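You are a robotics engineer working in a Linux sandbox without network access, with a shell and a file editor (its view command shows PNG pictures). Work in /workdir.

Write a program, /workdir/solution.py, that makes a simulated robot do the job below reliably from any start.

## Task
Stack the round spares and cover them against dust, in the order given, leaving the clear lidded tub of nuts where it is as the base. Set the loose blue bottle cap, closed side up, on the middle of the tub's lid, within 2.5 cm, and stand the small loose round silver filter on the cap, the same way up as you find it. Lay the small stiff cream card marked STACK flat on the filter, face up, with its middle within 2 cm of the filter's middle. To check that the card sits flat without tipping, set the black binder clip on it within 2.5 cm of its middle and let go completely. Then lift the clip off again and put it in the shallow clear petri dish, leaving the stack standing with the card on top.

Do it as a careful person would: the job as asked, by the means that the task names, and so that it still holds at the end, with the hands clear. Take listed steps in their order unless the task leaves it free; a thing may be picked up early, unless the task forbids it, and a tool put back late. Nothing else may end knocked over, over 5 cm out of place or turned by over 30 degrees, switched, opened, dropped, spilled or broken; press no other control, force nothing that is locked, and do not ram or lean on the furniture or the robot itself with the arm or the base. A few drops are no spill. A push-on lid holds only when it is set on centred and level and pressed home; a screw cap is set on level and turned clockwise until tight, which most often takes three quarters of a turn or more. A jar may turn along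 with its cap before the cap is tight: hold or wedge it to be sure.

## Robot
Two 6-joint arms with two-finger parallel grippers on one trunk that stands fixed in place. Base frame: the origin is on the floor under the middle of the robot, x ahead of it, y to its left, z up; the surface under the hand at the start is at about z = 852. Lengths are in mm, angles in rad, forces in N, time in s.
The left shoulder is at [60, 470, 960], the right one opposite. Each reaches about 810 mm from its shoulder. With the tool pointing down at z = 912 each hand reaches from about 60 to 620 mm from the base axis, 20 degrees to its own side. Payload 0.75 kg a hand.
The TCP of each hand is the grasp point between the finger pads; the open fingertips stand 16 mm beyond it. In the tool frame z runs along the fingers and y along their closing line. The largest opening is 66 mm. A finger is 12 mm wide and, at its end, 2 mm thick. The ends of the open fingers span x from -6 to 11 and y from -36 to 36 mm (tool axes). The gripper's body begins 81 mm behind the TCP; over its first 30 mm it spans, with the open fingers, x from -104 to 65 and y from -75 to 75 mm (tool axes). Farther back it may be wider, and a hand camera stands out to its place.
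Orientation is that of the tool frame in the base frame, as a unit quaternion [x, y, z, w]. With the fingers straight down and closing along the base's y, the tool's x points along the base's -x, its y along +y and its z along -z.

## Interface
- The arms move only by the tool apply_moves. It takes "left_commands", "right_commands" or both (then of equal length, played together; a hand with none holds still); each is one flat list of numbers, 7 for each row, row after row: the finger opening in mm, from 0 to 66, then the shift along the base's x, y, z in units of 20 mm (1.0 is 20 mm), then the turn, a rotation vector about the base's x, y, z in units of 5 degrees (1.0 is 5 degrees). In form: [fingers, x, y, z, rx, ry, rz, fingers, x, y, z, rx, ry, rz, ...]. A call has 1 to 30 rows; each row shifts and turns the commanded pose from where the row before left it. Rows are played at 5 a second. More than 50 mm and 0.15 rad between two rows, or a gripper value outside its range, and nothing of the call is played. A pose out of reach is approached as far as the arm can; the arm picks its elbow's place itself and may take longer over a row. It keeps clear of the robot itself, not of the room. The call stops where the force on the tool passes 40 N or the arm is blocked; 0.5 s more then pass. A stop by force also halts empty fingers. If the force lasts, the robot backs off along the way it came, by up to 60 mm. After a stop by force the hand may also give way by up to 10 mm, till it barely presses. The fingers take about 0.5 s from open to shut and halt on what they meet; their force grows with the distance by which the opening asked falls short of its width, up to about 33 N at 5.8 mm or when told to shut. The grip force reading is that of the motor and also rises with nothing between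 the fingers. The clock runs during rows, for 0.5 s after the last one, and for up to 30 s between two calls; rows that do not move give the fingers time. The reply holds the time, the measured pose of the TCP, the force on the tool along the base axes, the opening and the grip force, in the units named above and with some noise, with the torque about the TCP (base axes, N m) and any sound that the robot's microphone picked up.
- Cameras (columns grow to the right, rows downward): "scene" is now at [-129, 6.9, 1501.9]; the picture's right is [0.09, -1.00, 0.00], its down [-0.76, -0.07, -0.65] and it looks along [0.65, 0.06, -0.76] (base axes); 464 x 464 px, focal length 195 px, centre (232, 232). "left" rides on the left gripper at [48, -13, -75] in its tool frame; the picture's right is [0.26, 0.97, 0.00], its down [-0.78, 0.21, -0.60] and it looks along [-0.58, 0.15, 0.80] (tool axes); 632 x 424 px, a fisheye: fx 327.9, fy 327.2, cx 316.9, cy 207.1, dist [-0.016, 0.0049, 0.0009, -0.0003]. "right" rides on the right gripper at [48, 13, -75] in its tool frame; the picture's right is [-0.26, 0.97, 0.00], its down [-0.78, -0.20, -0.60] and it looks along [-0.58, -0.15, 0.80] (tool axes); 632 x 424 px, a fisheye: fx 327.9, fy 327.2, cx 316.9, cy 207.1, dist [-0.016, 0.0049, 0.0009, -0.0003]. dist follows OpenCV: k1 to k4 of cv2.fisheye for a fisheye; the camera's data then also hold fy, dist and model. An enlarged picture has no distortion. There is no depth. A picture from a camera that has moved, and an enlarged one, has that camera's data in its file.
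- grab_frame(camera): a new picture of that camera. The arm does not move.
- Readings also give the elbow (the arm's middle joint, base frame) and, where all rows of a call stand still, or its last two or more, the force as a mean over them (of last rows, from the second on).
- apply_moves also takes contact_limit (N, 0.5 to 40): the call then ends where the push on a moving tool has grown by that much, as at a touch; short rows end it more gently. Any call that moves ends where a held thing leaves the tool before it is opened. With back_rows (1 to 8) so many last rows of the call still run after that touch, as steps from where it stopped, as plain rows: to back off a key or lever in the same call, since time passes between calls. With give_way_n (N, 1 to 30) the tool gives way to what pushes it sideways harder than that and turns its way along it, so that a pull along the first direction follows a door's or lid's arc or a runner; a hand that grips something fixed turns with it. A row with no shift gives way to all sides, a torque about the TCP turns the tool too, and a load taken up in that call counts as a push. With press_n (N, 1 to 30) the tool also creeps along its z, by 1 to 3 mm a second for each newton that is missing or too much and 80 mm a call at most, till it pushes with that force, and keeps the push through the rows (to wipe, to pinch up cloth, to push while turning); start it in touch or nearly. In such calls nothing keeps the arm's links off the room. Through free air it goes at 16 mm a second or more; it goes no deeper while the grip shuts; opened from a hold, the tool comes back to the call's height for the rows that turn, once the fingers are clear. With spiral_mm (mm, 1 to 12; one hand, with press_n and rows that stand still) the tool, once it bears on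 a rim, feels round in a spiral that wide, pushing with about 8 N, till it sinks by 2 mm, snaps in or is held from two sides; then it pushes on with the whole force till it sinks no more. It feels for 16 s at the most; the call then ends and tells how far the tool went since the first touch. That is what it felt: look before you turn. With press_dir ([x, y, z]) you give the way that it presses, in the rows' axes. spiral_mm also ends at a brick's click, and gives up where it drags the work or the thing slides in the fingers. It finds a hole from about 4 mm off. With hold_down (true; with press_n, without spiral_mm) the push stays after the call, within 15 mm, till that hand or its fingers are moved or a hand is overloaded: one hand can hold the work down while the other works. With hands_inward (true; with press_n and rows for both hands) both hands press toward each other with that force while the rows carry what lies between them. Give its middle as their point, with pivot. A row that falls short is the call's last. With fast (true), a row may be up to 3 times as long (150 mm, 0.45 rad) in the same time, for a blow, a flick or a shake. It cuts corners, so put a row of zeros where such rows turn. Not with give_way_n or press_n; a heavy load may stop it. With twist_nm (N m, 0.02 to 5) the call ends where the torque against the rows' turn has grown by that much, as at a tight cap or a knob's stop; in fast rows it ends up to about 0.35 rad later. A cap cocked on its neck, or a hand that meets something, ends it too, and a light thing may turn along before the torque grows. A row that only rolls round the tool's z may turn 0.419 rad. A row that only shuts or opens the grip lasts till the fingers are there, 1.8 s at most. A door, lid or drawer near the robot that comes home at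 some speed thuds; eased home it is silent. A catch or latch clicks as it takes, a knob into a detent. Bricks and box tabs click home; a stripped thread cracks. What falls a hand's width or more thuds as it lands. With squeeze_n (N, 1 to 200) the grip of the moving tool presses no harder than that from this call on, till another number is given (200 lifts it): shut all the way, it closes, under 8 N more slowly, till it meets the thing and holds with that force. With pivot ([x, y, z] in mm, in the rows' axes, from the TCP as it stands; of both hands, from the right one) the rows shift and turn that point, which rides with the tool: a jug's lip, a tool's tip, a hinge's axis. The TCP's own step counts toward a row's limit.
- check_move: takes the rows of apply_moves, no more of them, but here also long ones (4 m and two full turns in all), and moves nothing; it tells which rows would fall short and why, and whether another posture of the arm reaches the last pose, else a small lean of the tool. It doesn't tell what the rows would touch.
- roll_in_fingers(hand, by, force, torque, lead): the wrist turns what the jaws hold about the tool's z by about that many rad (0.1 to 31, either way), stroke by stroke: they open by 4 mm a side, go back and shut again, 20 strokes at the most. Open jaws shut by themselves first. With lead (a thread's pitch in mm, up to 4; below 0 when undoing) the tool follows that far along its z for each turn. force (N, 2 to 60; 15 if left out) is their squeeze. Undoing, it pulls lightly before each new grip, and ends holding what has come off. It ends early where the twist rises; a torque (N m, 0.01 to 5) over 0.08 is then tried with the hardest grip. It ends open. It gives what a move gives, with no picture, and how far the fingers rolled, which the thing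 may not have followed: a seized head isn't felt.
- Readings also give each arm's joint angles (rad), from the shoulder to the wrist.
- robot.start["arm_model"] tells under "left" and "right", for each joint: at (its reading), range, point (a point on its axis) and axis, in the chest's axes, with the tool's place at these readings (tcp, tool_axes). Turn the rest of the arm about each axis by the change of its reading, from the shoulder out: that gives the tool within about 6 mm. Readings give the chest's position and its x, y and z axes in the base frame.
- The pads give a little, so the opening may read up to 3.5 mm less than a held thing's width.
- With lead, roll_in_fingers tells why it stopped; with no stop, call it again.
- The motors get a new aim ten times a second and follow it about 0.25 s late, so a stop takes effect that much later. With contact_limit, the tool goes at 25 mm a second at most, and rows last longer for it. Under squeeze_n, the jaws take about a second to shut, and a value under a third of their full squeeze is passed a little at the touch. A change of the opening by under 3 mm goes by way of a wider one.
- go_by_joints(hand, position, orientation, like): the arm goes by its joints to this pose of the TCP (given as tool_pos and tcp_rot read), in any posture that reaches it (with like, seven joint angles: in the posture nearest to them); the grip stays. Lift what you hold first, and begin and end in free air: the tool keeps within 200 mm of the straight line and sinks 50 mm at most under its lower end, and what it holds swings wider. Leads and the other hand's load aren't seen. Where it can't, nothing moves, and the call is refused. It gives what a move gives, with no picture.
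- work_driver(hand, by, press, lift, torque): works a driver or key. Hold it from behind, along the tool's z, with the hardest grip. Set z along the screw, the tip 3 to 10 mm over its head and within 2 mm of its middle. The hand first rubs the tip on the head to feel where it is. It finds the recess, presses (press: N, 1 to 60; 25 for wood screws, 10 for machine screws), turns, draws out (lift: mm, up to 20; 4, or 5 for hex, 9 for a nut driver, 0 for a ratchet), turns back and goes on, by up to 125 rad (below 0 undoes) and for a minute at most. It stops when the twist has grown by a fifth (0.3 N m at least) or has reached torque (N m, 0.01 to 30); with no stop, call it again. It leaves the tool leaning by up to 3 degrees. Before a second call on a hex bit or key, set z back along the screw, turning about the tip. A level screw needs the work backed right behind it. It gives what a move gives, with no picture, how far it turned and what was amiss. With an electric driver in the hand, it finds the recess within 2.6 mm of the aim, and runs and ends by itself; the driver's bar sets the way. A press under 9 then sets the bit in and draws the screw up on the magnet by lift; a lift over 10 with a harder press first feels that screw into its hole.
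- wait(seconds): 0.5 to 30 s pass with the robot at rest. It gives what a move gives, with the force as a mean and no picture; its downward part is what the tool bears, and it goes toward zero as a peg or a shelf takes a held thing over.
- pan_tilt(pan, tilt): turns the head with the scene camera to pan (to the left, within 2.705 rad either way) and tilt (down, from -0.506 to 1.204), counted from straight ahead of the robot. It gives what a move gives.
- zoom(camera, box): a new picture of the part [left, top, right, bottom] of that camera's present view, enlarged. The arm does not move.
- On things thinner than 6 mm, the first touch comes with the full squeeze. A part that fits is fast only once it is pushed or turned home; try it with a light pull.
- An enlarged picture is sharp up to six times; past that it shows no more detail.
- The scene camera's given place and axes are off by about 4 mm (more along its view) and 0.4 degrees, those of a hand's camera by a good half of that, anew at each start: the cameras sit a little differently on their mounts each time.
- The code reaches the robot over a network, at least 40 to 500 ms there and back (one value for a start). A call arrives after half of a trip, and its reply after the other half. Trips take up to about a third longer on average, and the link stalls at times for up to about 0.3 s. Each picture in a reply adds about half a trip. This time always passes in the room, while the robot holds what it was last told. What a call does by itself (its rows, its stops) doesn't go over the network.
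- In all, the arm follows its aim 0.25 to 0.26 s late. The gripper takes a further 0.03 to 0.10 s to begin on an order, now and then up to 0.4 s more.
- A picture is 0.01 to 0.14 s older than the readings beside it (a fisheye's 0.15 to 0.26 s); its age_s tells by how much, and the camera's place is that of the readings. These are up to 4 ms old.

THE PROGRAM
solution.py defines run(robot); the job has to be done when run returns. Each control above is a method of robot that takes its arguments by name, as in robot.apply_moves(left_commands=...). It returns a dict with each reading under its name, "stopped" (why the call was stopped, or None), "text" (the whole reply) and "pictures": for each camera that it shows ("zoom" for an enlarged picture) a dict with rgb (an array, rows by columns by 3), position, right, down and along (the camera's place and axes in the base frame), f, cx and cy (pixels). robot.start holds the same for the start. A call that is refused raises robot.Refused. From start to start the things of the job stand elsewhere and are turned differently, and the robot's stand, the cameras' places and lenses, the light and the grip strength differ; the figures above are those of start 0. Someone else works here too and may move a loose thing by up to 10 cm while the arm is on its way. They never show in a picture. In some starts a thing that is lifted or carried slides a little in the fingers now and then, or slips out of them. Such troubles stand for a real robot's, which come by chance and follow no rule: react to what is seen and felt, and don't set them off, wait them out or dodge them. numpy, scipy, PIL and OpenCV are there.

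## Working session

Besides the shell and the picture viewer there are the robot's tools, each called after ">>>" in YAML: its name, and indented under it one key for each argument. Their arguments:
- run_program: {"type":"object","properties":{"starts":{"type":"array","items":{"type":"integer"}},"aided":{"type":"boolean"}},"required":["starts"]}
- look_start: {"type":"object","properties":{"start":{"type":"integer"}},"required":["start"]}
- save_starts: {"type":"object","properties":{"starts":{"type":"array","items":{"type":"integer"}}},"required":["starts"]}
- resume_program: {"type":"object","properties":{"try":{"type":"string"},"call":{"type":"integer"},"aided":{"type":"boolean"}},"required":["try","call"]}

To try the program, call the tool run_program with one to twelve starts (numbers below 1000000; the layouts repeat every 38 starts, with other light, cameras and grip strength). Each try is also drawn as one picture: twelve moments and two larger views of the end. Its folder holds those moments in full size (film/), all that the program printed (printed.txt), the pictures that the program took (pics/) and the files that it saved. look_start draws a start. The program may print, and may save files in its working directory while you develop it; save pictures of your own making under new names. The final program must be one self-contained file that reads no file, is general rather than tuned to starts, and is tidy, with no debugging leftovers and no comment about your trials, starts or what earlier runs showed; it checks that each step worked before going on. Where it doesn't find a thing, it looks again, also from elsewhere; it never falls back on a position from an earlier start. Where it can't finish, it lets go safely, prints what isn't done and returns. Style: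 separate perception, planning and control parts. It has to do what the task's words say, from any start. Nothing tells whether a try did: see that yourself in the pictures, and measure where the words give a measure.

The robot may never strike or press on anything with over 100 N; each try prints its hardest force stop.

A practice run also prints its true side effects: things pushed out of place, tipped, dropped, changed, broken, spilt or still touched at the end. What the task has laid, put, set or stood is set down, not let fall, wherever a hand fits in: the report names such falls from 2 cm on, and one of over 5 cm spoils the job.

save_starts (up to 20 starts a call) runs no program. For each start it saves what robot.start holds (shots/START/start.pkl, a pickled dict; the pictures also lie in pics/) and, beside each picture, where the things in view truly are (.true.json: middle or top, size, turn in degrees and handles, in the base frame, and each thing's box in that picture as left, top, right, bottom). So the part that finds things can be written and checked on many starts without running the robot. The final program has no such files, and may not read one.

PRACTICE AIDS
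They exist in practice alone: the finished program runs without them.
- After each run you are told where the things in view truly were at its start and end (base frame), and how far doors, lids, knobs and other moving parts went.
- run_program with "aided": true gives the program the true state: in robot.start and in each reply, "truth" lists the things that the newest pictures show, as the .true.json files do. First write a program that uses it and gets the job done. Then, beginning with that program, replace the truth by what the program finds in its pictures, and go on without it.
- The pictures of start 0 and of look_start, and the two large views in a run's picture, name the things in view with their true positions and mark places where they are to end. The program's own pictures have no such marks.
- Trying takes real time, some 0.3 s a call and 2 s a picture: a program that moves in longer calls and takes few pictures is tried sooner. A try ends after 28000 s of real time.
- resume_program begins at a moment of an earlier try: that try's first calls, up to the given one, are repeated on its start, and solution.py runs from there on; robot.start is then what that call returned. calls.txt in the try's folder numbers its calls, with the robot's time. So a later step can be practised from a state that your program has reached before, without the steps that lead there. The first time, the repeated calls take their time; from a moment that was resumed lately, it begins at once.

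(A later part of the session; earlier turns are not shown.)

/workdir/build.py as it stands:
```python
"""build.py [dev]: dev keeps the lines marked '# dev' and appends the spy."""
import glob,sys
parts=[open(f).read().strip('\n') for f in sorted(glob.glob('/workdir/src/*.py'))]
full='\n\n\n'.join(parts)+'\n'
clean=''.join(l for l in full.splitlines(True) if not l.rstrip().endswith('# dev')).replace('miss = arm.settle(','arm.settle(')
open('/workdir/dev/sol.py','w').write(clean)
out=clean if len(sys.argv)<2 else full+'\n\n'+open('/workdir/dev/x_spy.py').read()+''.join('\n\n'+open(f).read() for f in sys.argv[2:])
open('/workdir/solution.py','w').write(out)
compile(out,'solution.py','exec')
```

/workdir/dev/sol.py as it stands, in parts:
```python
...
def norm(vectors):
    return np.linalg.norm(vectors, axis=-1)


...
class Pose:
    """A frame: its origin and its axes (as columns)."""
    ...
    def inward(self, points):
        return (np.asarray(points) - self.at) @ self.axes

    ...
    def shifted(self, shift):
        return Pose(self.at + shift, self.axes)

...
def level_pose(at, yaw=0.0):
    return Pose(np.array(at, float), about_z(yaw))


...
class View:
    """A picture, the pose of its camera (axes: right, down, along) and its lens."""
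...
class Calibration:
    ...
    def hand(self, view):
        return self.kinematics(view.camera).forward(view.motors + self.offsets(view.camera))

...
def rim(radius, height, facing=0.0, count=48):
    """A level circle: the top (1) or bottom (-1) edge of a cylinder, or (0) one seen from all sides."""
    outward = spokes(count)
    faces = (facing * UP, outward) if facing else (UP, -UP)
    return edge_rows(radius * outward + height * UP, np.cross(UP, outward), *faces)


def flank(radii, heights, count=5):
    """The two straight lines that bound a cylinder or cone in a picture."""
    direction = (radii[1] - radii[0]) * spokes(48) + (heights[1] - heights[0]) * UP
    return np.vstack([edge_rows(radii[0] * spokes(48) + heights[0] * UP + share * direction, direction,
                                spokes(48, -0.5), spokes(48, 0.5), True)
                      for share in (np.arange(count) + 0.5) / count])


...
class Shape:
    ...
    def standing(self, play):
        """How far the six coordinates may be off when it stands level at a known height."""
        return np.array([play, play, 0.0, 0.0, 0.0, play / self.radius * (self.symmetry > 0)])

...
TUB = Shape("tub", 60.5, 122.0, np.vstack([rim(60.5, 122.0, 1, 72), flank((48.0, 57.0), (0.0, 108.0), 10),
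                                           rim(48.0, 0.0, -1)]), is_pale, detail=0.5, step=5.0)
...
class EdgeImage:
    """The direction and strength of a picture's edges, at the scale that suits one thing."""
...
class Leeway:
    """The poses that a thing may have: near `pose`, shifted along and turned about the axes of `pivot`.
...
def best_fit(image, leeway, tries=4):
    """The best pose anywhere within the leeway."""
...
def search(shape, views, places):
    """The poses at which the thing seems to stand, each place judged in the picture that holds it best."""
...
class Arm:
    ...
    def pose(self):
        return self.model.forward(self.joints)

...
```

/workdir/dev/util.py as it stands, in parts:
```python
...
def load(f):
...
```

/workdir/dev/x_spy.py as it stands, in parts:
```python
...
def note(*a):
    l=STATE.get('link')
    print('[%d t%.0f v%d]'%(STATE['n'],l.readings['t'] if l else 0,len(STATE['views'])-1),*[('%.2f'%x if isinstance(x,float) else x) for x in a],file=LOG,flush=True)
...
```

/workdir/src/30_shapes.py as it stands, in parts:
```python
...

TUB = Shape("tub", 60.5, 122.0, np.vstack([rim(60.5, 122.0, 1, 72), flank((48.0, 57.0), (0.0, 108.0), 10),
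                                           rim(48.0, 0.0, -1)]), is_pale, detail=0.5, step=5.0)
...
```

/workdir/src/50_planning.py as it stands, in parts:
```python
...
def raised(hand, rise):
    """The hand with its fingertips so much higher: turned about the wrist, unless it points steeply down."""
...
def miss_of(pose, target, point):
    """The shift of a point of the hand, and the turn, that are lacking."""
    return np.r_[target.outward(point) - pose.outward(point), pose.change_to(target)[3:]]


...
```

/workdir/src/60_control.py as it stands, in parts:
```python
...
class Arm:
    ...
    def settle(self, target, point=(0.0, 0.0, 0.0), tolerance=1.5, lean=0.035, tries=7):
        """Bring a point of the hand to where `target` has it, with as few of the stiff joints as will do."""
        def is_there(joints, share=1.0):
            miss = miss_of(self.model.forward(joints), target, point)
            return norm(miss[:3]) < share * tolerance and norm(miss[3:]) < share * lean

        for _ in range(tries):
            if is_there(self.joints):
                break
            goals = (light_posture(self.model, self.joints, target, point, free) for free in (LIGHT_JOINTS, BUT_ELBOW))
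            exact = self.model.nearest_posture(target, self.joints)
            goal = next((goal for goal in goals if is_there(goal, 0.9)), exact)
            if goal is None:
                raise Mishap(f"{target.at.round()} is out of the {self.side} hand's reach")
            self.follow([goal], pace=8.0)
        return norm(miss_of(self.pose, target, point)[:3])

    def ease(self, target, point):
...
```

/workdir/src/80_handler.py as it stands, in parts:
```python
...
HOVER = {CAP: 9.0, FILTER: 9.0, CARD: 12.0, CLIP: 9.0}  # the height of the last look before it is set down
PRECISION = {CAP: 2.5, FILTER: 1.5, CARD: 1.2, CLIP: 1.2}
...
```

```bash
cd /workdir && ls -d runs/045* runs/046*; r=$(ls -d runs/046* | head -1); grep -n -E "TRUE|eased|settle" $r/log.txt | cut -c1-190 | head -50
```

```text
runs/045_start102
runs/045_start115
runs/045_start127
runs/045_start128
runs/045_start129
runs/045_start132
runs/045_start133
runs/045_start135
runs/045_start140
runs/046_start133
runs/046_start48
runs/046_start75
runs/046_start95
20:[62 t123 v11] settle 0.82
22:[64 t129 v12] eased [2.21 0.43 2.72]
24:[68 t137 v13] TRUE lifted ('cap', ([596.0, 248.0, 903.0], -90.0, 3, [889.0, 918.0])) ('tub', ([677.0, 127.0, 973.0], -168.0, 0, [971.0, 974.0]))
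29:[75 t152 v16] settle 1.67
32:[78 t156 v18] eased [ 2.79 -0.07  5.34]
33:[79 t156 v19] TRUE down ('cap', ([665.0, 134.0, 990.0], -120.0, 4, [975.0, 1005.0])) ('tub', ([677.0, 127.0, 973.0], -168.0, 0, [971.0, 974.0]))
36:[83 t169 v20] TRUE done ('cap', ([666.0, 134.0, 987.0], -120.0, 0, [974.0, 1000.0])) ('tub', ([677.0, 127.0, 973.0], -168.0, 0, [971.0, 974.0]))
41:[90 t183 v23] settle 1.22
43:[92 t190 v24] eased [ 0.13 -1.5   0.58]
45:[96 t198 v25] TRUE lifted ('filter', ([524.0, 304.0, 901.0], -85.0, 3, [889.0, 913.0])) ('cap', ([666.0, 134.0, 987.0], -120.0, 0, [974.0, 1000.0]))
51:[105 t216 v28] settle 1.14
54:[108 t220 v30] eased [ 2.03 -1.07  0.07]
55:[109 t220 v31] TRUE down ('filter', ([665.0, 135.0, 1013.0], -123.0, 3, [1000.0, 1025.0])) ('cap', ([666.0, 134.0, 987.0], -120.0, 0, [974.0, 1000.0]))
58:[113 t232 v32] TRUE done ('filter', ([666.0, 134.0, 1011.0], -123.0, 0, [1000.0, 1022.0])) ('cap', ([666.0, 134.0, 987.0], -120.0, 0, [974.0, 1000.0]))
67:[124 t260 v37] settle 0.50
68:[125 t262 v37] eased [ 1.22  0.32 -0.31]
70:[129 t270 v38] TRUE lifted ('card', ([415.0, -189.0, 951.0], -90.0, 6, [944.0, 959.0])) ('filter', ([666.0, 134.0, 1011.0], -123.0, 0, [1000.0, 1022.0]))
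75:[136 t284 v41] settle 1.12
78:[139 t288 v43] eased [-0.58 -0.69  0.31]
79:[140 t288 v44] TRUE down ('card', ([661.0, 135.0, 1024.0], -61.0, 2, [1022.0, 1026.0])) ('filter', ([666.0, 134.0, 1011.0], -123.0, 0, [1000.0, 1022.0]))
82:[145 t305 v45] TRUE done ('card', ([661.0, 135.0, 1023.0], -61.0, 0, [1022.0, 1023.0])) ('filter', ([666.0, 134.0, 1011.0], -123.0, 0, [1000.0, 1022.0]))
89:[153 t321 v49] settle 1.44
91:[155 t324 v50] eased [-1.41  0.04 -1.3 ]
94:[162 t334 v51] TRUE lifted ('clip', ([472.0, -75.0, 897.0], -23.0, 1, [891.0, 904.0])) ('card', ([661.0, 135.0, 1023.0], -61.0, 0, [1022.0, 1023.0]))
97:[172 t351 v53] settle 4.24
99:[174 t356 v54] eased [2.32 1.66 5.35]
100:[175 t356 v55] TRUE down ('clip', ([439.0, -39.0, 859.0], 9.0, 0, [852.0, 865.0])) ('card', ([661.0, 135.0, 1023.0], -61.0, 0, [1022.0, 1023.0]))
107:[185 t375 v60] TRUE mishap ('clip', ([422.0, -92.0, 858.0], 9.0, 0, [852.0, 864.0])) ('card', ([661.0, 135.0, 1023.0], -61.0, 0, [1022.0, 1023.0]))
115:[195 t398 v65] settle 0.84
117:[197 t404 v66] eased [ 0.82 -0.9   2.1 ]
120:[204 t416 v67] TRUE lifted ('clip', ([421.0, -85.0, 895.0], 7.0, 3, [887.0, 902.0])) ('card', ([661.0, 135.0, 1023.0], -61.0, 0, [1022.0, 1023.0]))
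127:[213 t432 v70] settle 0.43
130:[216 t438 v72] eased [0.33 0.32 3.89]
131:[217 t438 v73] TRUE down ('clip', ([670.0, 132.0, 1032.0], 61.0, 5, [1023.0, 1040.0])) ('card', ([660.0, 135.0, 1023.0], -61.0, 0, [1022.0, 1023.0]))
135:[222 t450 v75] TRUE done ('clip', ([670.0, 132.0, 1029.0], 61.0, 0, [1022.0, 1035.0])) ('card', ([660.0, 135.0, 1023.0], -61.0, 0, [1022.0, 1023.0]))
142:[231 t469 v79] settle 1.34
144:[233 t473 v80] eased [-0.82 -0.23 -1.36]
148:[239 t482 v81] TRUE lifted ('clip', ([664.0, 136.0, 1065.0], 59.0, 2, [1058.0, 1072.0])) ('card', ([660.0, 135.0, 1023.0], -62.0, 0, [1022.0, 1023.0]))
153:[246 t500 v84] settle 0.91
156:[249 t504 v86] eased [-0.04 -1.48  1.  ]
157:[250 t504 v87] TRUE down ('clip', ([452.0, 166.0, 862.0], 28.0, 1, [855.0, 869.0])) ('card', ([660.0, 135.0, 1023.0], -62.0, 0, [1022.0, 1023.0]))
160:[254 t519 v88] TRUE done ('clip', ([452.0, 166.0, 862.0], 29.0, 0, [856.0, 868.0])) ('card', ([660.0, 135.0, 1023.0], -62.0, 0, [1022.0, 1023.0]))
163:[255 t519 v89] TRUE done ('card', ([660.0, 135.0, 1023.0], -62.0, 0, [1022.0, 1023.0])) ('filter', ([665.0, 135.0, 1011.0], -123.0, 0, [1000.0, 1022.0]))
```

```bash
cd /workdir && for r in runs/045* runs/046*; do echo $r; grep -E "TRUE (lifted|down|done) \('cap'" $r/log.txt | sed -E "s/\[[0-9]+ t[0-9]+ v[0-9]+\] TRUE //; s/\.0//g" | cut -c1-150 | head -3; done | head -56
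```

```text
runs/045_start102
lifted ('cap', ([595, 256, 902], -90, 3, [888, 917])) ('tub', ([667, 120, 973], 95, 0, [971, 974]))
down ('cap', ([654, 127, 988], -79, 1, [974, 1001])) ('tub', ([667, 120, 973], 95, 0, [971, 975]))
done ('cap', ([654, 126, 987], -79, 0, [974, 1000])) ('tub', ([667, 120, 973], 95, 0, [971, 974]))
runs/045_start115
lifted ('cap', ([591, 198, 892], -91, 0, [879, 905])) ('tub', ([635, 54, 973], 50, 0, [971, 974]))
down ('cap', ([623, 62, 988], -121, 0, [974, 1001])) ('tub', ([634, 54, 973], 49, 0, [970, 975]))
done ('cap', ([623, 62, 987], -121, 0, [974, 1000])) ('tub', ([634, 54, 973], 49, 0, [971, 974]))
runs/045_start127
lifted ('cap', ([544, 254, 906], -90, 3, [891, 920])) ('tub', ([622, 99, 973], -3, 0, [971, 974]))
down ('cap', ([622, 100, 988], -119, 1, [974, 1001])) ('tub', ([616, 102, 973], -2, 0, [970, 975]))
done ('cap', ([623, 100, 987], -119, 0, [974, 1000])) ('tub', ([616, 103, 973], -2, 0, [971, 974]))
runs/045_start128
lifted ('cap', ([552, 252, 908], -90, 4, [893, 923])) ('tub', ([587, 134, 973], 146, 0, [971, 974]))
down ('cap', ([586, 133, 987], -83, 0, [974, 1000])) ('tub', ([582, 139, 973], 146, 0, [971, 974]))
done ('cap', ([586, 133, 987], -83, 0, [974, 1000])) ('tub', ([582, 139, 973], 146, 0, [971, 974]))
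runs/045_start129
lifted ('cap', ([592, 252, 901], -91, 3, [887, 916])) ('tub', ([688, 87, 973], 66, 0, [971, 974]))
down ('cap', ([676, 94, 989], -126, 3, [974, 1003])) ('tub', ([682, 89, 974], 67, 2, [969, 979]))
done ('cap', ([678, 94, 987], -127, 0, [974, 1000])) ('tub', ([686, 88, 973], 67, 0, [971, 974]))
runs/045_start132
lifted ('cap', ([600, 205, 901], -90, 3, [887, 916])) ('tub', ([555, 73, 973], -18, 0, [971, 974]))
down ('cap', ([556, 73, 988], -85, 1, [975, 1001])) ('tub', ([552, 75, 973], -18, 1, [970, 976]))
done ('cap', ([557, 73, 987], -85, 0, [974, 1000])) ('tub', ([553, 74, 973], -18, 0, [971, 974]))
runs/045_start133
lifted ('cap', ([593, 250, 901], -90, 3, [886, 915])) ('tub', ([677, 127, 973], -168, 0, [971, 974]))
down ('cap', ([663, 132, 988], -120, 2, [974, 1002])) ('tub', ([673, 128, 974], -168, 2, [970, 978]))
done ('cap', ([665, 133, 987], -119, 0, [974, 1000])) ('tub', ([676, 127, 973], -168, 0, [971, 974]))
runs/045_start135
lifted ('cap', ([593, 257, 899], -91, 3, [885, 913])) ('tub', ([681, 103, 973], 89, 0, [971, 974]))
down ('cap', ([668, 109, 988], -85, 1, [974, 1001])) ('tub', ([676, 107, 973], 89, 0, [970, 975]))
done ('cap', ([667, 109, 987], -85, 0, [974, 1000])) ('tub', ([676, 107, 973], 89, 0, [971, 974]))
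runs/045_start140
lifted ('cap', ([596, 255, 904], -90, 3, [889, 919])) ('tub', ([667, 120, 973], 95, 0, [971, 974]))
down ('cap', ([654, 126, 987], -77, 0, [974, 1001])) ('tub', ([662, 122, 973], 95, 0, [971, 975]))
done ('cap', ([653, 126, 987], -77, 0, [974, 1000])) ('tub', ([663, 122, 973], 95, 0, [971, 974]))
runs/046_start133
lifted ('cap', ([596, 248, 903], -90, 3, [889, 918])) ('tub', ([677, 127, 973], -168, 0, [971, 974]))
down ('cap', ([665, 134, 990], -120, 4, [975, 1005])) ('tub', ([677, 127, 973], -168, 0, [971, 974]))
done ('cap', ([666, 134, 987], -120, 0, [974, 1000])) ('tub', ([677, 127, 973], -168, 0, [971, 974]))
runs/046_start48
lifted ('cap', ([543, 252, 903], -90, 3, [889, 918])) ('tub', ([617, 95, 973], -118, 0, [971, 974]))
down ('cap', ([618, 95, 987], -121, 0, [974, 1001])) ('tub', ([617, 96, 973], -118, 0, [970, 975]))
done ('cap', ([619, 96, 987], -121, 0, [974, 1000])) ('tub', ([617, 95, 973], -118, 0, [971, 974]))
runs/046_start75
lifted ('cap', ([549, 201, 905], -90, 4, [890, 920])) ('tub', ([491, 71, 973], -7, 0, [971, 974]))
down ('cap', ([491, 70, 988], -91, 1, [974, 1001])) ('tub', ([489, 74, 973], -6, 0, [970, 975]))
done ('cap', ([491, 70, 987], -91, 0, [974, 1000])) ('tub', ([489, 74, 973], -6, 0, [971, 974]))
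runs/046_start95
lifted ('cap', ([592, 248, 900], -90, 3, [886, 915])) ('tub', ([677, 127, 973], -168, 0, [971, 974]))
down ('cap', ([666, 134, 988], -128, 1, [974, 1002])) ('tub', ([674, 127, 973], -168, 1, [970, 977]))
done ('cap', ([667, 134, 987], -128, 0, [974, 1000])) ('tub', ([676, 127, 973], -168, 0, [971, 974]))
```

```bash
cd /workdir && for r in runs/045_start127 runs/045_start128 runs/045_start129 runs/045_start102 runs/046_start48; do echo $r; awk '/TRUE lifted \(.cap/{f=1;next} /TRUE down \(.cap/{exit} f' $r/log.txt | cut -c1-130; done; cat src/80_handler.py | sed -n 38,66p
```

```text
runs/045_start127
[71 t115 v15] held cap 0.68 [0.3  1.92 0.98] [-0.13 -0.03  0.04] 45.70
[71 t115 v15] place cap 0.85
[73 t122 v16] close tub 0.78 [ 2.15  1.33 -2.48] 0.00
[74 t122 v17] held cap 0.65 [-0.17 -0.21 -0.13] [ 0.12  0.15 -0.09] 45.70
[75 t125 v17] settle 2.17
[76 t125 v18] close tub 0.54 [-0.28 -0.05  0.84] 0.00
[77 t125 v19] held cap 0.75 [ 0.32 -0.09 -0.04] [-0.01 -0.1   0.01] 45.70
[78 t128 v19] eased [0.91 0.7  2.66]
runs/045_start128
[67 t112 v13] held cap 0.65 [0.88 1.36 0.55] [ 0.61  0.84 -0.57] 46.20
[67 t112 v13] place cap 0.66
[69 t117 v14] close tub 0.63 [ 3.55  1.05 -2.06] 0.00
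[70 t117 v15] held cap 0.64 [-0.16  0.18  0.21] [ 0.13  0.16 -0.11] 46.20
[71 t120 v15] settle 0.74
[72 t120 v16] close tub 0.56 [ 0.27 -0.53 -0.29] 0.00
[73 t120 v17] held cap 0.65 [-0.04 -0.35 -0.67] [ 0.02 -0.1  -0.03] 46.20
[74 t123 v17] eased [-0.11 -1.93  2.72]
runs/045_start129
[68 t126 v14] held cap 0.66 [-0.07  2.06  0.59] [-0.03  0.1  -0.06] 45.60
[68 t126 v14] place cap 2.14
[70 t134 v15] close tub 0.76 [ 2.13  0.92 -1.92] 0.00
[71 t134 v16] held cap 0.67 [-0.   -0.32 -0.75] [ 0.1   0.05 -0.08] 45.60
[72 t138 v16] settle 1.44
[73 t138 v17] close tub 0.45 [-0.75  0.61  0.25] 0.00
[74 t138 v18] held cap 0.74 [0.11 0.11 0.14] [-0.02 -0.05  0.02] 45.60
[75 t142 v18] eased [ 1.71 -1.16  3.22]
runs/045_start102
[69 t115 v15] held cap 0.66 [-0.75 -0.91  0.18] [-0.21 -0.27  0.36] 46.10
[69 t115 v15] place cap 0.99
[71 t122 v16] close tub 0.74 [ 1.54  0.36 -1.94] 0.00
[72 t122 v17] held cap 0.65 [-0.4  -0.08  0.19] [ 0.53 -0.12 -0.48] 45.60
[75 t127 v17] settle 0.70
[76 t127 v18] close tub 0.54 [0.13 0.61 0.06] 0.00
[77 t127 v19] held cap 0.71 [-0.16  0.33  0.34] [ 0.18 -0.01 -0.15] 45.60
[78 t131 v19] eased [ 0.54 -1.05  3.63]
runs/046_start48
[69 t134 v14] held cap 0.68 [1.63 1.87 0.01] [-0.12 -1.33 -0.06] 45.80
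[69 t134 v14] place cap 0.82
[71 t141 v15] close tub 0.79 [ 1.24  0.85 -0.49] 0.00
[72 t141 v16] held cap 0.66 [-0.35 -0.05 -0.56] [-0.01  0.46  0.04] 45.50
[75 t148 v16] settle 1.21
[76 t148 v17] close tub 0.60 [-0.18  0.26  0.16] 0.00
[77 t148 v18] held cap 0.66 [0.36 0.33 0.66] [-0.04 -0.02 -0.05] 45.50
[78 t152 v18] eased [2.99 0.2  2.75]
        self.room.failed_grips.pop()

    def set_down(self, side, pose, landmark=None):
        """Set the load down in this pose, as seen beside a landmark that is close to it."""
        arm, (shape, grip, _) = self.mover.arms[side], self.mover.loads[side]
        offset, balance, stacking = np.zeros(3), balance_point(shape), landmark not in (None, DISH)
        self.mover.travel(side, place_poses(shape, pose, grip)[0])
        if landmark:
            mark = self.room.places[landmark]
            offset = self.scout.confirm(side, landmark, mark).at - mark.at
        grip = self._check_load(side, offset, stacking)
        miss = arm.settle(raised(pose.shifted(offset) @ grip.hand, HOVER[shape]), grip.hand.inward(balance),
                          PRECISION[shape])
        note('settle', miss)  # dev
        if landmark:
            offset = (self.scout.remeasure(side, landmark, mark.shifted(offset)) or mark.shifted(offset)).at - mark.at
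        grip = self._check_load(side, offset, stacking)
        target = raised(pose.shifted(offset) @ grip.hand, -0.7)
        arm.ease(target, grip.hand.inward(balance))
        note('eased', arm.pose.outward(grip.hand.inward(balance)) - target.outward(grip.hand.inward(balance)))  # dev
        probe('down', shape)  # dev
        reached, opening = arm.pose @ grip.hand.inverse(), release_opening(shape, pose, grip)
        self.mover.loads[side], self.mover.exits[side] = None, (opening, place_poses(shape, reached, grip)[2])
        self.scout.record(shape, resting(shape, self.room.landing(shape, pose.outward(balance)), reached.yaw))
        arm.fingers(opening)

    def put_back(self, side):
        self.set_down(side, self.mover.loads[side].origin)
```

```bash
cd /workdir && python3 - <<'E'
import glob,re,numpy as np
from collections import defaultdict
S=defaultdict(list)
for f in sorted(glob.glob('runs/04[1-6]*/log.txt')):
    cur=None
    for l in open(f):
        m=re.search(r'\] place (\w+)',l)
        if m: cur=[m.group(1),None,0.0]; continue
        if not cur: continue
        m=re.search(r'\] close (\w+) [\d.]+ \[(.*?)\]',l)
        if m: cur[1]=m.group(1); cur[2]+=float(m.group(2).split()[2])
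        m=re.search(r'\] eased \[(.*?)\]',l)
        if m:
            S[cur[0],cur[1]].append([cur[2],float(m.group(1).split()[2])]); cur=None
for k,v in S.items():
    v=np.array(v); print(k,len(v),'mark dz',v[:,0].mean().round(1),v[:,0].std().round(1),'eased dz',v[:,1].mean().round(1),v[:,1].std().round(1),v[:,1].min(),v[:,1].max(),'corr',np.corrcoef(v.T)[0,1].round(2))
E
```

```text
('cap', 'tub') 14 mark dz -1.1 0.9 eased dz 3.2 0.7 2.61 5.34 corr -0.09
('filter', 'cap') 14 mark dz 1.0 1.0 eased dz 1.0 1.2 -0.33 5.02 corr -0.44
('card', 'cap') 14 mark dz 1.3 0.9 eased dz 0.2 1.1 -1.65 2.59 corr -0.38
('clip', 'card') 14 mark dz 1.3 1.0 eased dz 1.7 1.1 -0.53 3.89 corr 0.32
('clip', 'dish') 14 mark dz -0.2 1.3 eased dz 2.0 1.0 0.55 3.71 corr 0.09
('clip', 'clip') 1 mark dz 0.5 0.0 eased dz 2.7 0.0 2.74 2.74 corr nan
numpy/lib/_function_base_impl.py:3057: RuntimeWarning: Degrees of freedom <= 0 for slice
  c = cov(x, y, rowvar, dtype=dtype)
numpy/lib/_function_base_impl.py:2914: RuntimeWarning: divide by zero encountered in divide
  c *= np.true_divide(1, fact)
numpy/lib/_function_base_impl.py:2914: RuntimeWarning: invalid value encountered in multiply
  c *= np.true_divide(1, fact)
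```

```bash
cd /workdir/dev && cat looks.py | head -40; cat > t60.py <<'E'
import glob,pickle,sys
import numpy as np
from sol import *
import sol
def back(o):
    if isinstance(o,dict):
        if '__view' in o: return View(**{k:back(v) for k,v in o.items() if k!='__view'})
        if '__pose' in o: return Pose(o['at'],o['axes'])
        return {k:back(v) for k,v in o.items()}
    if isinstance(o,list): return [back(x) for x in o]
    return o
looks=[]
for f in sorted(glob.glob('../runs/04[56]*/views.pkl')):
    d=back(pickle.load(open(f,'rb')))
    ls=[l for l in d['looks'] if l['shape']=='tub' and 'tub lid' in l['truth']]
    looks+=[(f,l,d['errors'][-1]) for l in ls]
    del d
print(len(looks),sum(l['view'].camera=='scene' for _,l,_ in looks))
for r,h in ((60.5,122),(60.5,120),(60.5,119),(59.5,122),(59.5,121),(60,121),(61,119),(61.5,118)):
    T=replace(TUB,edges=np.vstack([rim(r,h,1,72),flank((48.0,57.0),(0.0,108.0),10),rim(48.0,0.0,-1)]))
    out={'scene':[],'left':[]}
    for f,l,db in looks:
        v=l['view']; t=l['truth']['tub lid']; c=np.array(t.get('centre') or t.get('top'),float)
        p=level_pose([*l['pose'].at[:2],852+db])
        sp=T.standing(3.5) if v.camera=='scene' else T.standing(2.5)+np.r_[0,0,3.0,0,0,0]
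        fit=best_fit(EdgeImage(v,T,p.at),Leeway(p,sp))
        out[v.camera].append(np.r_[fit.quality,fit.pose.at[:2]-c[:2],fit.pose.at[2]-p.at[2]])
    print(r,h,*[(k,np.mean(v,0).round(2).tolist(),np.std(v,0).round(1).tolist()[1:]) for k,v in out.items()])
E
timeout 550 python3 t60.py
```

```text
from t9 import *
SH['glove box']=BOX
d=load('/workdir/runs/'+sys.argv[1]+'/views.pkl'); L=d['looks']; idx=[int(a) for a in sys.argv[2:]] or range(len(L)); ims=[]
for i in idx:
    l=L[i]; v=l['view']; s=SH[l['shape']]
    im=draw(v,dots=[edges_of(v,s,l['pose'])],gamma=.8)
    if v.hidden is not None: cv2.drawContours(im,cv2.findContours(v.hidden.astype(np.uint8),0,1)[0],-1,(0,255,0),1)
    im=cv2.resize(im,(380,380),interpolation=cv2.INTER_AREA); cv2.putText(im,'%d %s %s'%(i,v.camera,s.name),(3,14),0,.5,(255,255,0),1,cv2.LINE_AA); ims.append(im)
show(ims,4)
52 26
60.5 122 ('scene', [0.71, -1.01, -2.04, 0.0], [4.5, 3.5, 0.0]) ('left', [0.62, 1.04, -0.88, -1.01], [4.3, 3.2, 1.1])
60.5 120 ('scene', [0.87, 1.41, -1.72, 0.0], [4.4, 3.5, 0.0]) ('left', [0.62, 1.1, -0.9, 0.87], [4.4, 3.2, 1.3])
60.5 119 ('scene', [0.78, 2.4, -1.56, 0.0], [4.4, 3.6, 0.0]) ('left', [0.61, 1.02, -0.87, 2.0], [4.3, 3.1, 1.1])
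59.5 122 ('scene', [0.61, 0.39, -1.89, 0.0], [4.8, 3.5, 0.0]) ('left', [0.62, -0.27, -0.26, -0.1], [4.2, 3.2, 1.0])
59.5 121 ('scene', [0.6, 1.12, -1.79, 0.0], [4.6, 3.5, 0.0]) ('left', [0.62, -0.19, -0.28, 0.77], [4.3, 3.2, 1.3])
60 121 ('scene', [0.73, 0.68, -1.83, 0.0], [4.5, 3.5, 0.0]) ('left', [0.62, 0.38, -0.57, 0.45], [4.3, 3.2, 1.0])
61 119 ('scene', [0.79, 2.52, -1.55, 0.0], [4.5, 3.5, 0.0]) ('left', [0.62, 1.76, -1.21, 1.41], [4.4, 3.2, 1.3])
61.5 118 ('scene', [0.61, 3.71, -1.43, 0.0], [4.8, 3.5, 0.0]) ('left', [0.61, 2.33, -1.5, 2.08], [4.4, 3.2, 1.1])
```

```bash
cd /workdir && python3 - <<'E'
def sub(p,old,new):
    s=open(p).read(); assert s.count(old)==1,(p,old); open(p,'w').write(s.replace(old,new))
sub('src/30_shapes.py','rim(60.5, 122.0, 1, 72)','rim(60.5, 120.0, 1, 72)')
sub('src/60_control.py','        return norm(miss_of(self.pose, target, point)[:3])\n','')
sub('src/80_handler.py','''        miss = arm.settle(raised(pose.shifted(offset) @ grip.hand, HOVER[shape]), grip.hand.inward(balance),
                          PRECISION[shape])
        note('settle', miss)  # dev
''','''        arm.settle(raised(pose.shifted(offset) @ grip.hand, HOVER[shape]), grip.hand.inward(balance), PRECISION[shape])
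''')
E
grep -n "miss = arm.settle\|note('settle'" src/*.py
```

```text
src/80_handler.py:103:        miss = arm.settle(ready, PINCH)
src/80_handler.py:104:        note('settle', miss)  # dev
```

```bash
cd /workdir && sed -i "/note('settle', miss)/d; s/miss = arm.settle(/arm.settle(/" src/80_handler.py && python3 build.py && awk 'length>120' solution.py | wc -l && diff dev/clean_051.txt solution.py
```

```text
0
668c668
< TUB = Shape("tub", 60.5, 122.0, np.vstack([rim(60.5, 122.0, 1, 72), flank((48.0, 57.0), (0.0, 108.0), 10),
---
> TUB = Shape("tub", 60.5, 122.0, np.vstack([rim(60.5, 120.0, 1, 72), flank((48.0, 57.0), (0.0, 108.0), 10),
1599d1598
<         return norm(miss_of(self.pose, target, point)[:3])
1938,1939c1937
<         arm.settle(raised(pose.shifted(offset) @ grip.hand, HOVER[shape]), grip.hand.inward(balance),
<                           PRECISION[shape])
---
>         arm.settle(raised(pose.shifted(offset) @ grip.hand, HOVER[shape]), grip.hand.inward(balance), PRECISION[shape])
```

>>> run_program:
  starts: [98,100,108,112,125,126,130,131,134,137,139,142]

```text
start 98: the program ran to its end; ended at 464 s after 232 calls; force stops 0; side effects: none; picture: runs/052_start98/film.png
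truly, at the start (base frame, mm): cap middle [600.0, 250.0, 865.0], turned -90.0 degrees; tub lid middle [544.0, 107.0, 973.0], turned 65.0 degrees; spare filter middle [513.0, 331.0, 863.0], turned 117.0 degrees; sample card middle [420.0, -205.0, 918.0], turned -90.0 degrees; binder clip middle [458.0, -101.0, 858.0], turned 130.0 degrees; weighing dish top [406.0, 246.0, 856.0], turned 94.0 degrees; read key middle [293.0, 805.0, 1128.0], slid to -0.0 (shut 0.0, open 2.0); pump button middle [273.0, 748.0, 1042.0], slid to -0.0 (shut 0.0, open 2.0); span key middle [293.0, 842.0, 1128.0], slid to -0.0 (shut 0.0, open 2.0); right lid latch middle [297.0, 685.0, 978.0], turned to 90.0 degrees (shut 0.0, open 90.0); zero key middle [294.0, 880.0, 1128.0], slid to -0.0 (shut 0.0, open 2.0); print button middle [275.0, 843.0, 1042.0], slid to -0.0 (shut 0.0, open 2.0); printer flap middle [272.0, 796.0, 985.0], turned to -0.0 degrees (shut 0.0, open 80.0); ignite key middle [295.0, 917.0, 1128.0], slid to -0.0 (shut 0.0, open 2.0); clip jaw middle [457.0, -102.0, 864.0], turned to -0.0 degrees (shut 0.0, open 35.0); analyser lid middle [330.0, 932.0, 1181.0], turned to 183.5 degrees (shut 0.0, open 184.0)
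truly, at the end (base frame, mm): cap middle [545.0, 105.0, 987.0], turned -88.0 degrees; tub lid middle [542.0, 108.0, 973.0], turned 65.0 degrees; spare filter middle [545.0, 105.0, 1011.0], turned 123.0 degrees; sample card middle [544.0, 105.0, 1023.0], turned -68.0 degrees; binder clip middle [408.0, 240.0, 862.0], turned 22.0 degrees; weighing dish top [404.0, 245.0, 856.0], turned 94.0 degrees; box of nitrile gloves middle [420.0, -270.0, 885.0], turned -90.0 degrees; left toolbox latch middle [582.0, -389.0, 991.0], turned to -0.0 degrees (shut 0.0, open 100.0); right lid latch middle [297.0, 685.0, 978.0], turned to 90.0 degrees (shut 0.0, open 90.0); clip jaw middle [408.0, 241.0, 868.0], turned to -0.0 degrees (shut 0.0, open 35.0); petri dish middle [404.0, 245.0, 859.0], turned 94.0 degrees; mains adaptor middle [554.0, -436.0, 873.0], turned -90.0 degrees
truly, parts that move: read key slides from 0 (shut) to 2 (open) mm: -0 at the start, -0 to -0 on the way, -0 at the end; pump button slides from 0 (shut) to 2 (open) mm: -0 at the start, -0 to -0 on the way, -0 at the end; span key slides from 0 (shut) to 2 (open) mm: -0 at the start, -0 to -0 on the way, -0 at the end; right lid latch turns from 0 (shut) to 90 (open) degrees: 90 at the start, 90 to 90 on the way, 90 at the end; zero key slides from 0 (shut) to 2 (open) mm: -0 at the start, -0 to -0 on the way, -0 at the end; print button slides from 0 (shut) to 2 (open) mm: -0 at the start, -0 to -0 on the way, -0 at the end; printer flap turns from 0 (shut) to 80 (open) degrees: -0 at the start, -0 to -0 on the way, -0 at the end; ignite key slides from 0 (shut) to 2 (open) mm: -0 at the start, -0 to -0 on the way, -0 at the end
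Done: set the cap on the tub's lid (3 mm off the middle)
Done: stand the filter on the cap (1 mm off the middle)
Done: lay the card on the filter (1 mm off the middle)
Done: set the clip on the card and let go (7 mm off the middle)
Done: put the clip in the dish (5 mm off the middle)
Done: leave the stack standing with the card on top (2 mm off the middle)
The stack stands with the card on top, and the clip is in the dish.

start 100: the program ran to its end; ended at 368 s after 190 calls; force stops 0; side effects: none; picture: runs/052_start100/film.png
truly, at the start (base frame, mm): cap middle [600.0, 250.0, 865.0], turned -90.0 degrees; tub lid middle [625.0, 130.0, 973.0], turned 158.0 degrees; spare filter middle [407.0, 243.0, 863.0], turned -2.0 degrees; sample card middle [420.0, -205.0, 918.0], turned -90.0 degrees; binder clip middle [444.0, -79.0, 858.0], turned -18.0 degrees; weighing dish top [316.0, 50.0, 856.0], turned 119.0 degrees; right lid latch middle [298.0, 685.0, 978.0], turned to 90.0 degrees (shut 0.0, open 90.0); printer flap middle [273.0, 795.0, 985.0], turned to 0.0 degrees (shut 0.0, open 80.0); print button middle [275.0, 842.0, 1042.0], slid to -0.0 (shut 0.0, open 2.0); zero key middle [294.0, 879.0, 1128.0], slid to -0.0 (shut 0.0, open 2.0); power button middle [275.0, 813.0, 914.0], slid to -0.0 (shut 0.0, open 2.0); ignite key middle [295.0, 917.0, 1128.0], slid to -0.0 (shut 0.0, open 2.0); petri dish middle [316.0, 50.0, 859.0], turned 119.0 degrees; clip jaw middle [445.0, -79.0, 864.0], turned to -0.0 degrees (shut 0.0, open 35.0); analyser lid middle [330.0, 932.0, 1181.0], turned to 183.5 degrees (shut 0.0, open 184.0); box of nitrile gloves middle [420.0, -270.0, 885.0], turned -90.0 degrees
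truly, at the end (base frame, mm): cap middle [622.0, 130.0, 987.0], turned -91.0 degrees; tub lid middle [623.0, 131.0, 973.0], turned 158.0 degrees; spare filter middle [620.0, 130.0, 1011.0], turned 27.0 degrees; sample card middle [620.0, 131.0, 1023.0], turned -69.0 degrees; binder clip middle [315.0, 46.0, 862.0], turned 0.0 degrees; weighing dish top [316.0, 50.0, 856.0], turned 119.0 degrees; box of nitrile gloves middle [420.0, -270.0, 885.0], turned -90.0 degrees; left toolbox latch middle [582.0, -389.0, 991.0], turned to -0.0 degrees (shut 0.0, open 100.0); right lid latch middle [298.0, 685.0, 978.0], turned to 90.0 degrees (shut 0.0, open 90.0)
truly, parts that move: right lid latch turns from 0 (shut) to 90 (open) degrees: 90 at the start, 90 to 90 on the way, 90 at the end; printer flap turns from 0 (shut) to 80 (open) degrees: 0 at the start, 0 to 0 on the way, 0 at the end; print button slides from 0 (shut) to 2 (open) mm: -0 at the start, -0 to -0 on the way, -0 at the end; zero key slides from 0 (shut) to 2 (open) mm: -0 at the start, -0 to -0 on the way, -0 at the end; power button slides from 0 (shut) to 2 (open) mm: -0 at the start, -0 to -0 on the way, -0 at the end; ignite key slides from 0 (shut) to 2 (open) mm: -0 at the start, -0 to -0 on the way, -0 at the end; clip jaw turns from 0 (shut) to 35 (open) degrees: -0 at the start, -0 to -0 on the way, -0 at the end; analyser lid turns from 0 (shut) to 184 (open) degrees: 183.5 at the start, 183.5 to 183.5 on the way, 183.5 at the end
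Done: set the cap on the tub's lid (1 mm off the middle)
Done: stand the filter on the cap (1 mm off the middle)
Done: lay the card on the filter (1 mm off the middle)
Done: set the clip on the card and let go (10 mm off the middle)
Done: put the clip in the dish (3 mm off the middle)
Done: leave the stack standing with the card on top (2 mm off the middle)
The stack stands with the card on top, and the clip is in the dish.

start 108: the program ran to its end; ended at 378 s after 201 calls; force stops 0; side effects: none; picture: runs/052_start108/film.png
truly, at the start (base frame, mm): cap middle [600.0, 250.0, 865.0], turned -90.0 degrees; tub lid middle [631.0, 103.0, 973.0], turned 151.0 degrees; spare filter middle [484.0, 325.0, 863.0], turned -64.0 degrees; sample card middle [420.0, -205.0, 918.0], turned -90.0 degrees; binder clip middle [422.0, -90.0, 858.0], turned -151.0 degrees; weighing dish top [424.0, 92.0, 856.0], turned 106.0 degrees; pump button middle [273.0, 748.0, 1042.0], slid to -0.0 (shut 0.0, open 2.0); right lid latch middle [297.0, 686.0, 978.0], turned to 90.0 degrees (shut 0.0, open 90.0); read key middle [292.0, 806.0, 1128.0], slid to -0.0 (shut 0.0, open 2.0); printer flap middle [272.0, 796.0, 985.0], turned to -0.0 degrees (shut 0.0, open 80.0); print button middle [275.0, 843.0, 1042.0], slid to -0.0 (shut 0.0, open 2.0); power button middle [274.0, 814.0, 914.0], slid to -0.0 (shut 0.0, open 2.0); clip jaw middle [422.0, -91.0, 864.0], turned to -0.0 degrees (shut 0.0, open 35.0); box of nitrile gloves middle [420.0, -270.0, 885.0], turned -90.0 degrees; analyser lid middle [330.0, 932.0, 1181.0], turned to 183.5 degrees (shut 0.0, open 184.0); petri dish middle [424.0, 92.0, 859.0], turned 106.0 degrees
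truly, at the end (base frame, mm): cap middle [625.0, 108.0, 987.0], turned -76.0 degrees; tub lid middle [631.0, 103.0, 973.0], turned 151.0 degrees; spare filter middle [625.0, 108.0, 1011.0], turned -50.0 degrees; sample card middle [622.0, 110.0, 1023.0], turned -75.0 degrees; binder clip middle [423.0, 93.0, 862.0], turned -166.0 degrees; weighing dish top [425.0, 92.0, 856.0], turned 105.0 degrees; left toolbox latch middle [582.0, -389.0, 991.0], turned to -0.0 degrees (shut 0.0, open 100.0); box of nitrile gloves middle [420.0, -270.0, 885.0], turned -90.0 degrees; right lid latch middle [297.0, 686.0, 978.0], turned to 90.0 degrees (shut 0.0, open 90.0)
truly, parts that move: pump button slides from 0 (shut) to 2 (open) mm: -0 at the start, -0 to -0 on the way, -0 at the end; right lid latch turns from 0 (shut) to 90 (open) degrees: 90 at the start, 90 to 90 on the way, 90 at the end; read key slides from 0 (shut) to 2 (open) mm: -0 at the start, -0 to -0 on the way, -0 at the end; printer flap turns from 0 (shut) to 80 (open) degrees: -0 at the start, -0 to -0 on the way, -0 at the end; print button slides from 0 (shut) to 2 (open) mm: -0 at the start, -0 to -0 on the way, -0 at the end; power button slides from 0 (shut) to 2 (open) mm: -0 at the start, -0 to -0 on the way, -0 at the end; clip jaw turns from 0 (shut) to 35 (open) degrees: -0 at the start, -0 to -0 on the way, -0 at the end; analyser lid turns from 0 (shut) to 184 (open) degrees: 183.5 at the start, 183.5 to 183.5 on the way, 183.5 at the end
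Done: set the cap on the tub's lid (8 mm off the middle)
Done: stand the filter on the cap (0 mm off the middle)
Done: lay the card on the filter (3 mm off the middle)
Done: set the clip on the card and let go (4 mm off the middle)
Done: put the clip in the dish (2 mm off the middle)
Done: leave the stack standing with the card on top (3 mm off the middle)
The stack stands with the card on top, and the clip is in the dish.

start 112: the program ran to its end; ended at 488 s after 240 calls; force stops 0; side effects: none; picture: runs/052_start112/film.png
truly, at the start (base frame, mm): cap middle [600.0, 250.0, 865.0], turned -90.0 degrees; tub lid middle [668.0, 112.0, 973.0], turned 82.0 degrees; spare filter middle [520.0, 362.0, 863.0], turned -122.0 degrees; sample card middle [420.0, -205.0, 918.0], turned -90.0 degrees; binder clip middle [474.0, -69.0, 858.0], turned -18.0 degrees; weighing dish top [405.0, 156.0, 856.0], turned -146.0 degrees; petri dish middle [405.0, 156.0, 859.0], turned -146.0 degrees; clip jaw middle [475.0, -69.0, 864.0], turned to -0.0 degrees (shut 0.0, open 35.0); box of nitrile gloves middle [420.0, -270.0, 885.0], turned -90.0 degrees; mains connector middle [554.0, -61.0, 860.0], turned 0.0 degrees; tool drawer middle [443.0, 220.0, 719.0], slid to 0.0 (shut 0.0, open 360.0); tub of tube nuts middle [668.0, 112.0, 911.0], turned 82.0 degrees; tube nut middle [651.0, 120.0, 862.0], turned 105.0 degrees; tube nut middle [655.0, 98.0, 862.0], turned 128.0 degrees; result slip middle [547.0, -290.0, 852.0], its own corners [[522.0, -210.0, 852.0], [522.0, -370.0, 852.0], [572.0, -370.0, 853.0], [572.0, -210.0, 852.0]], 100% lying open
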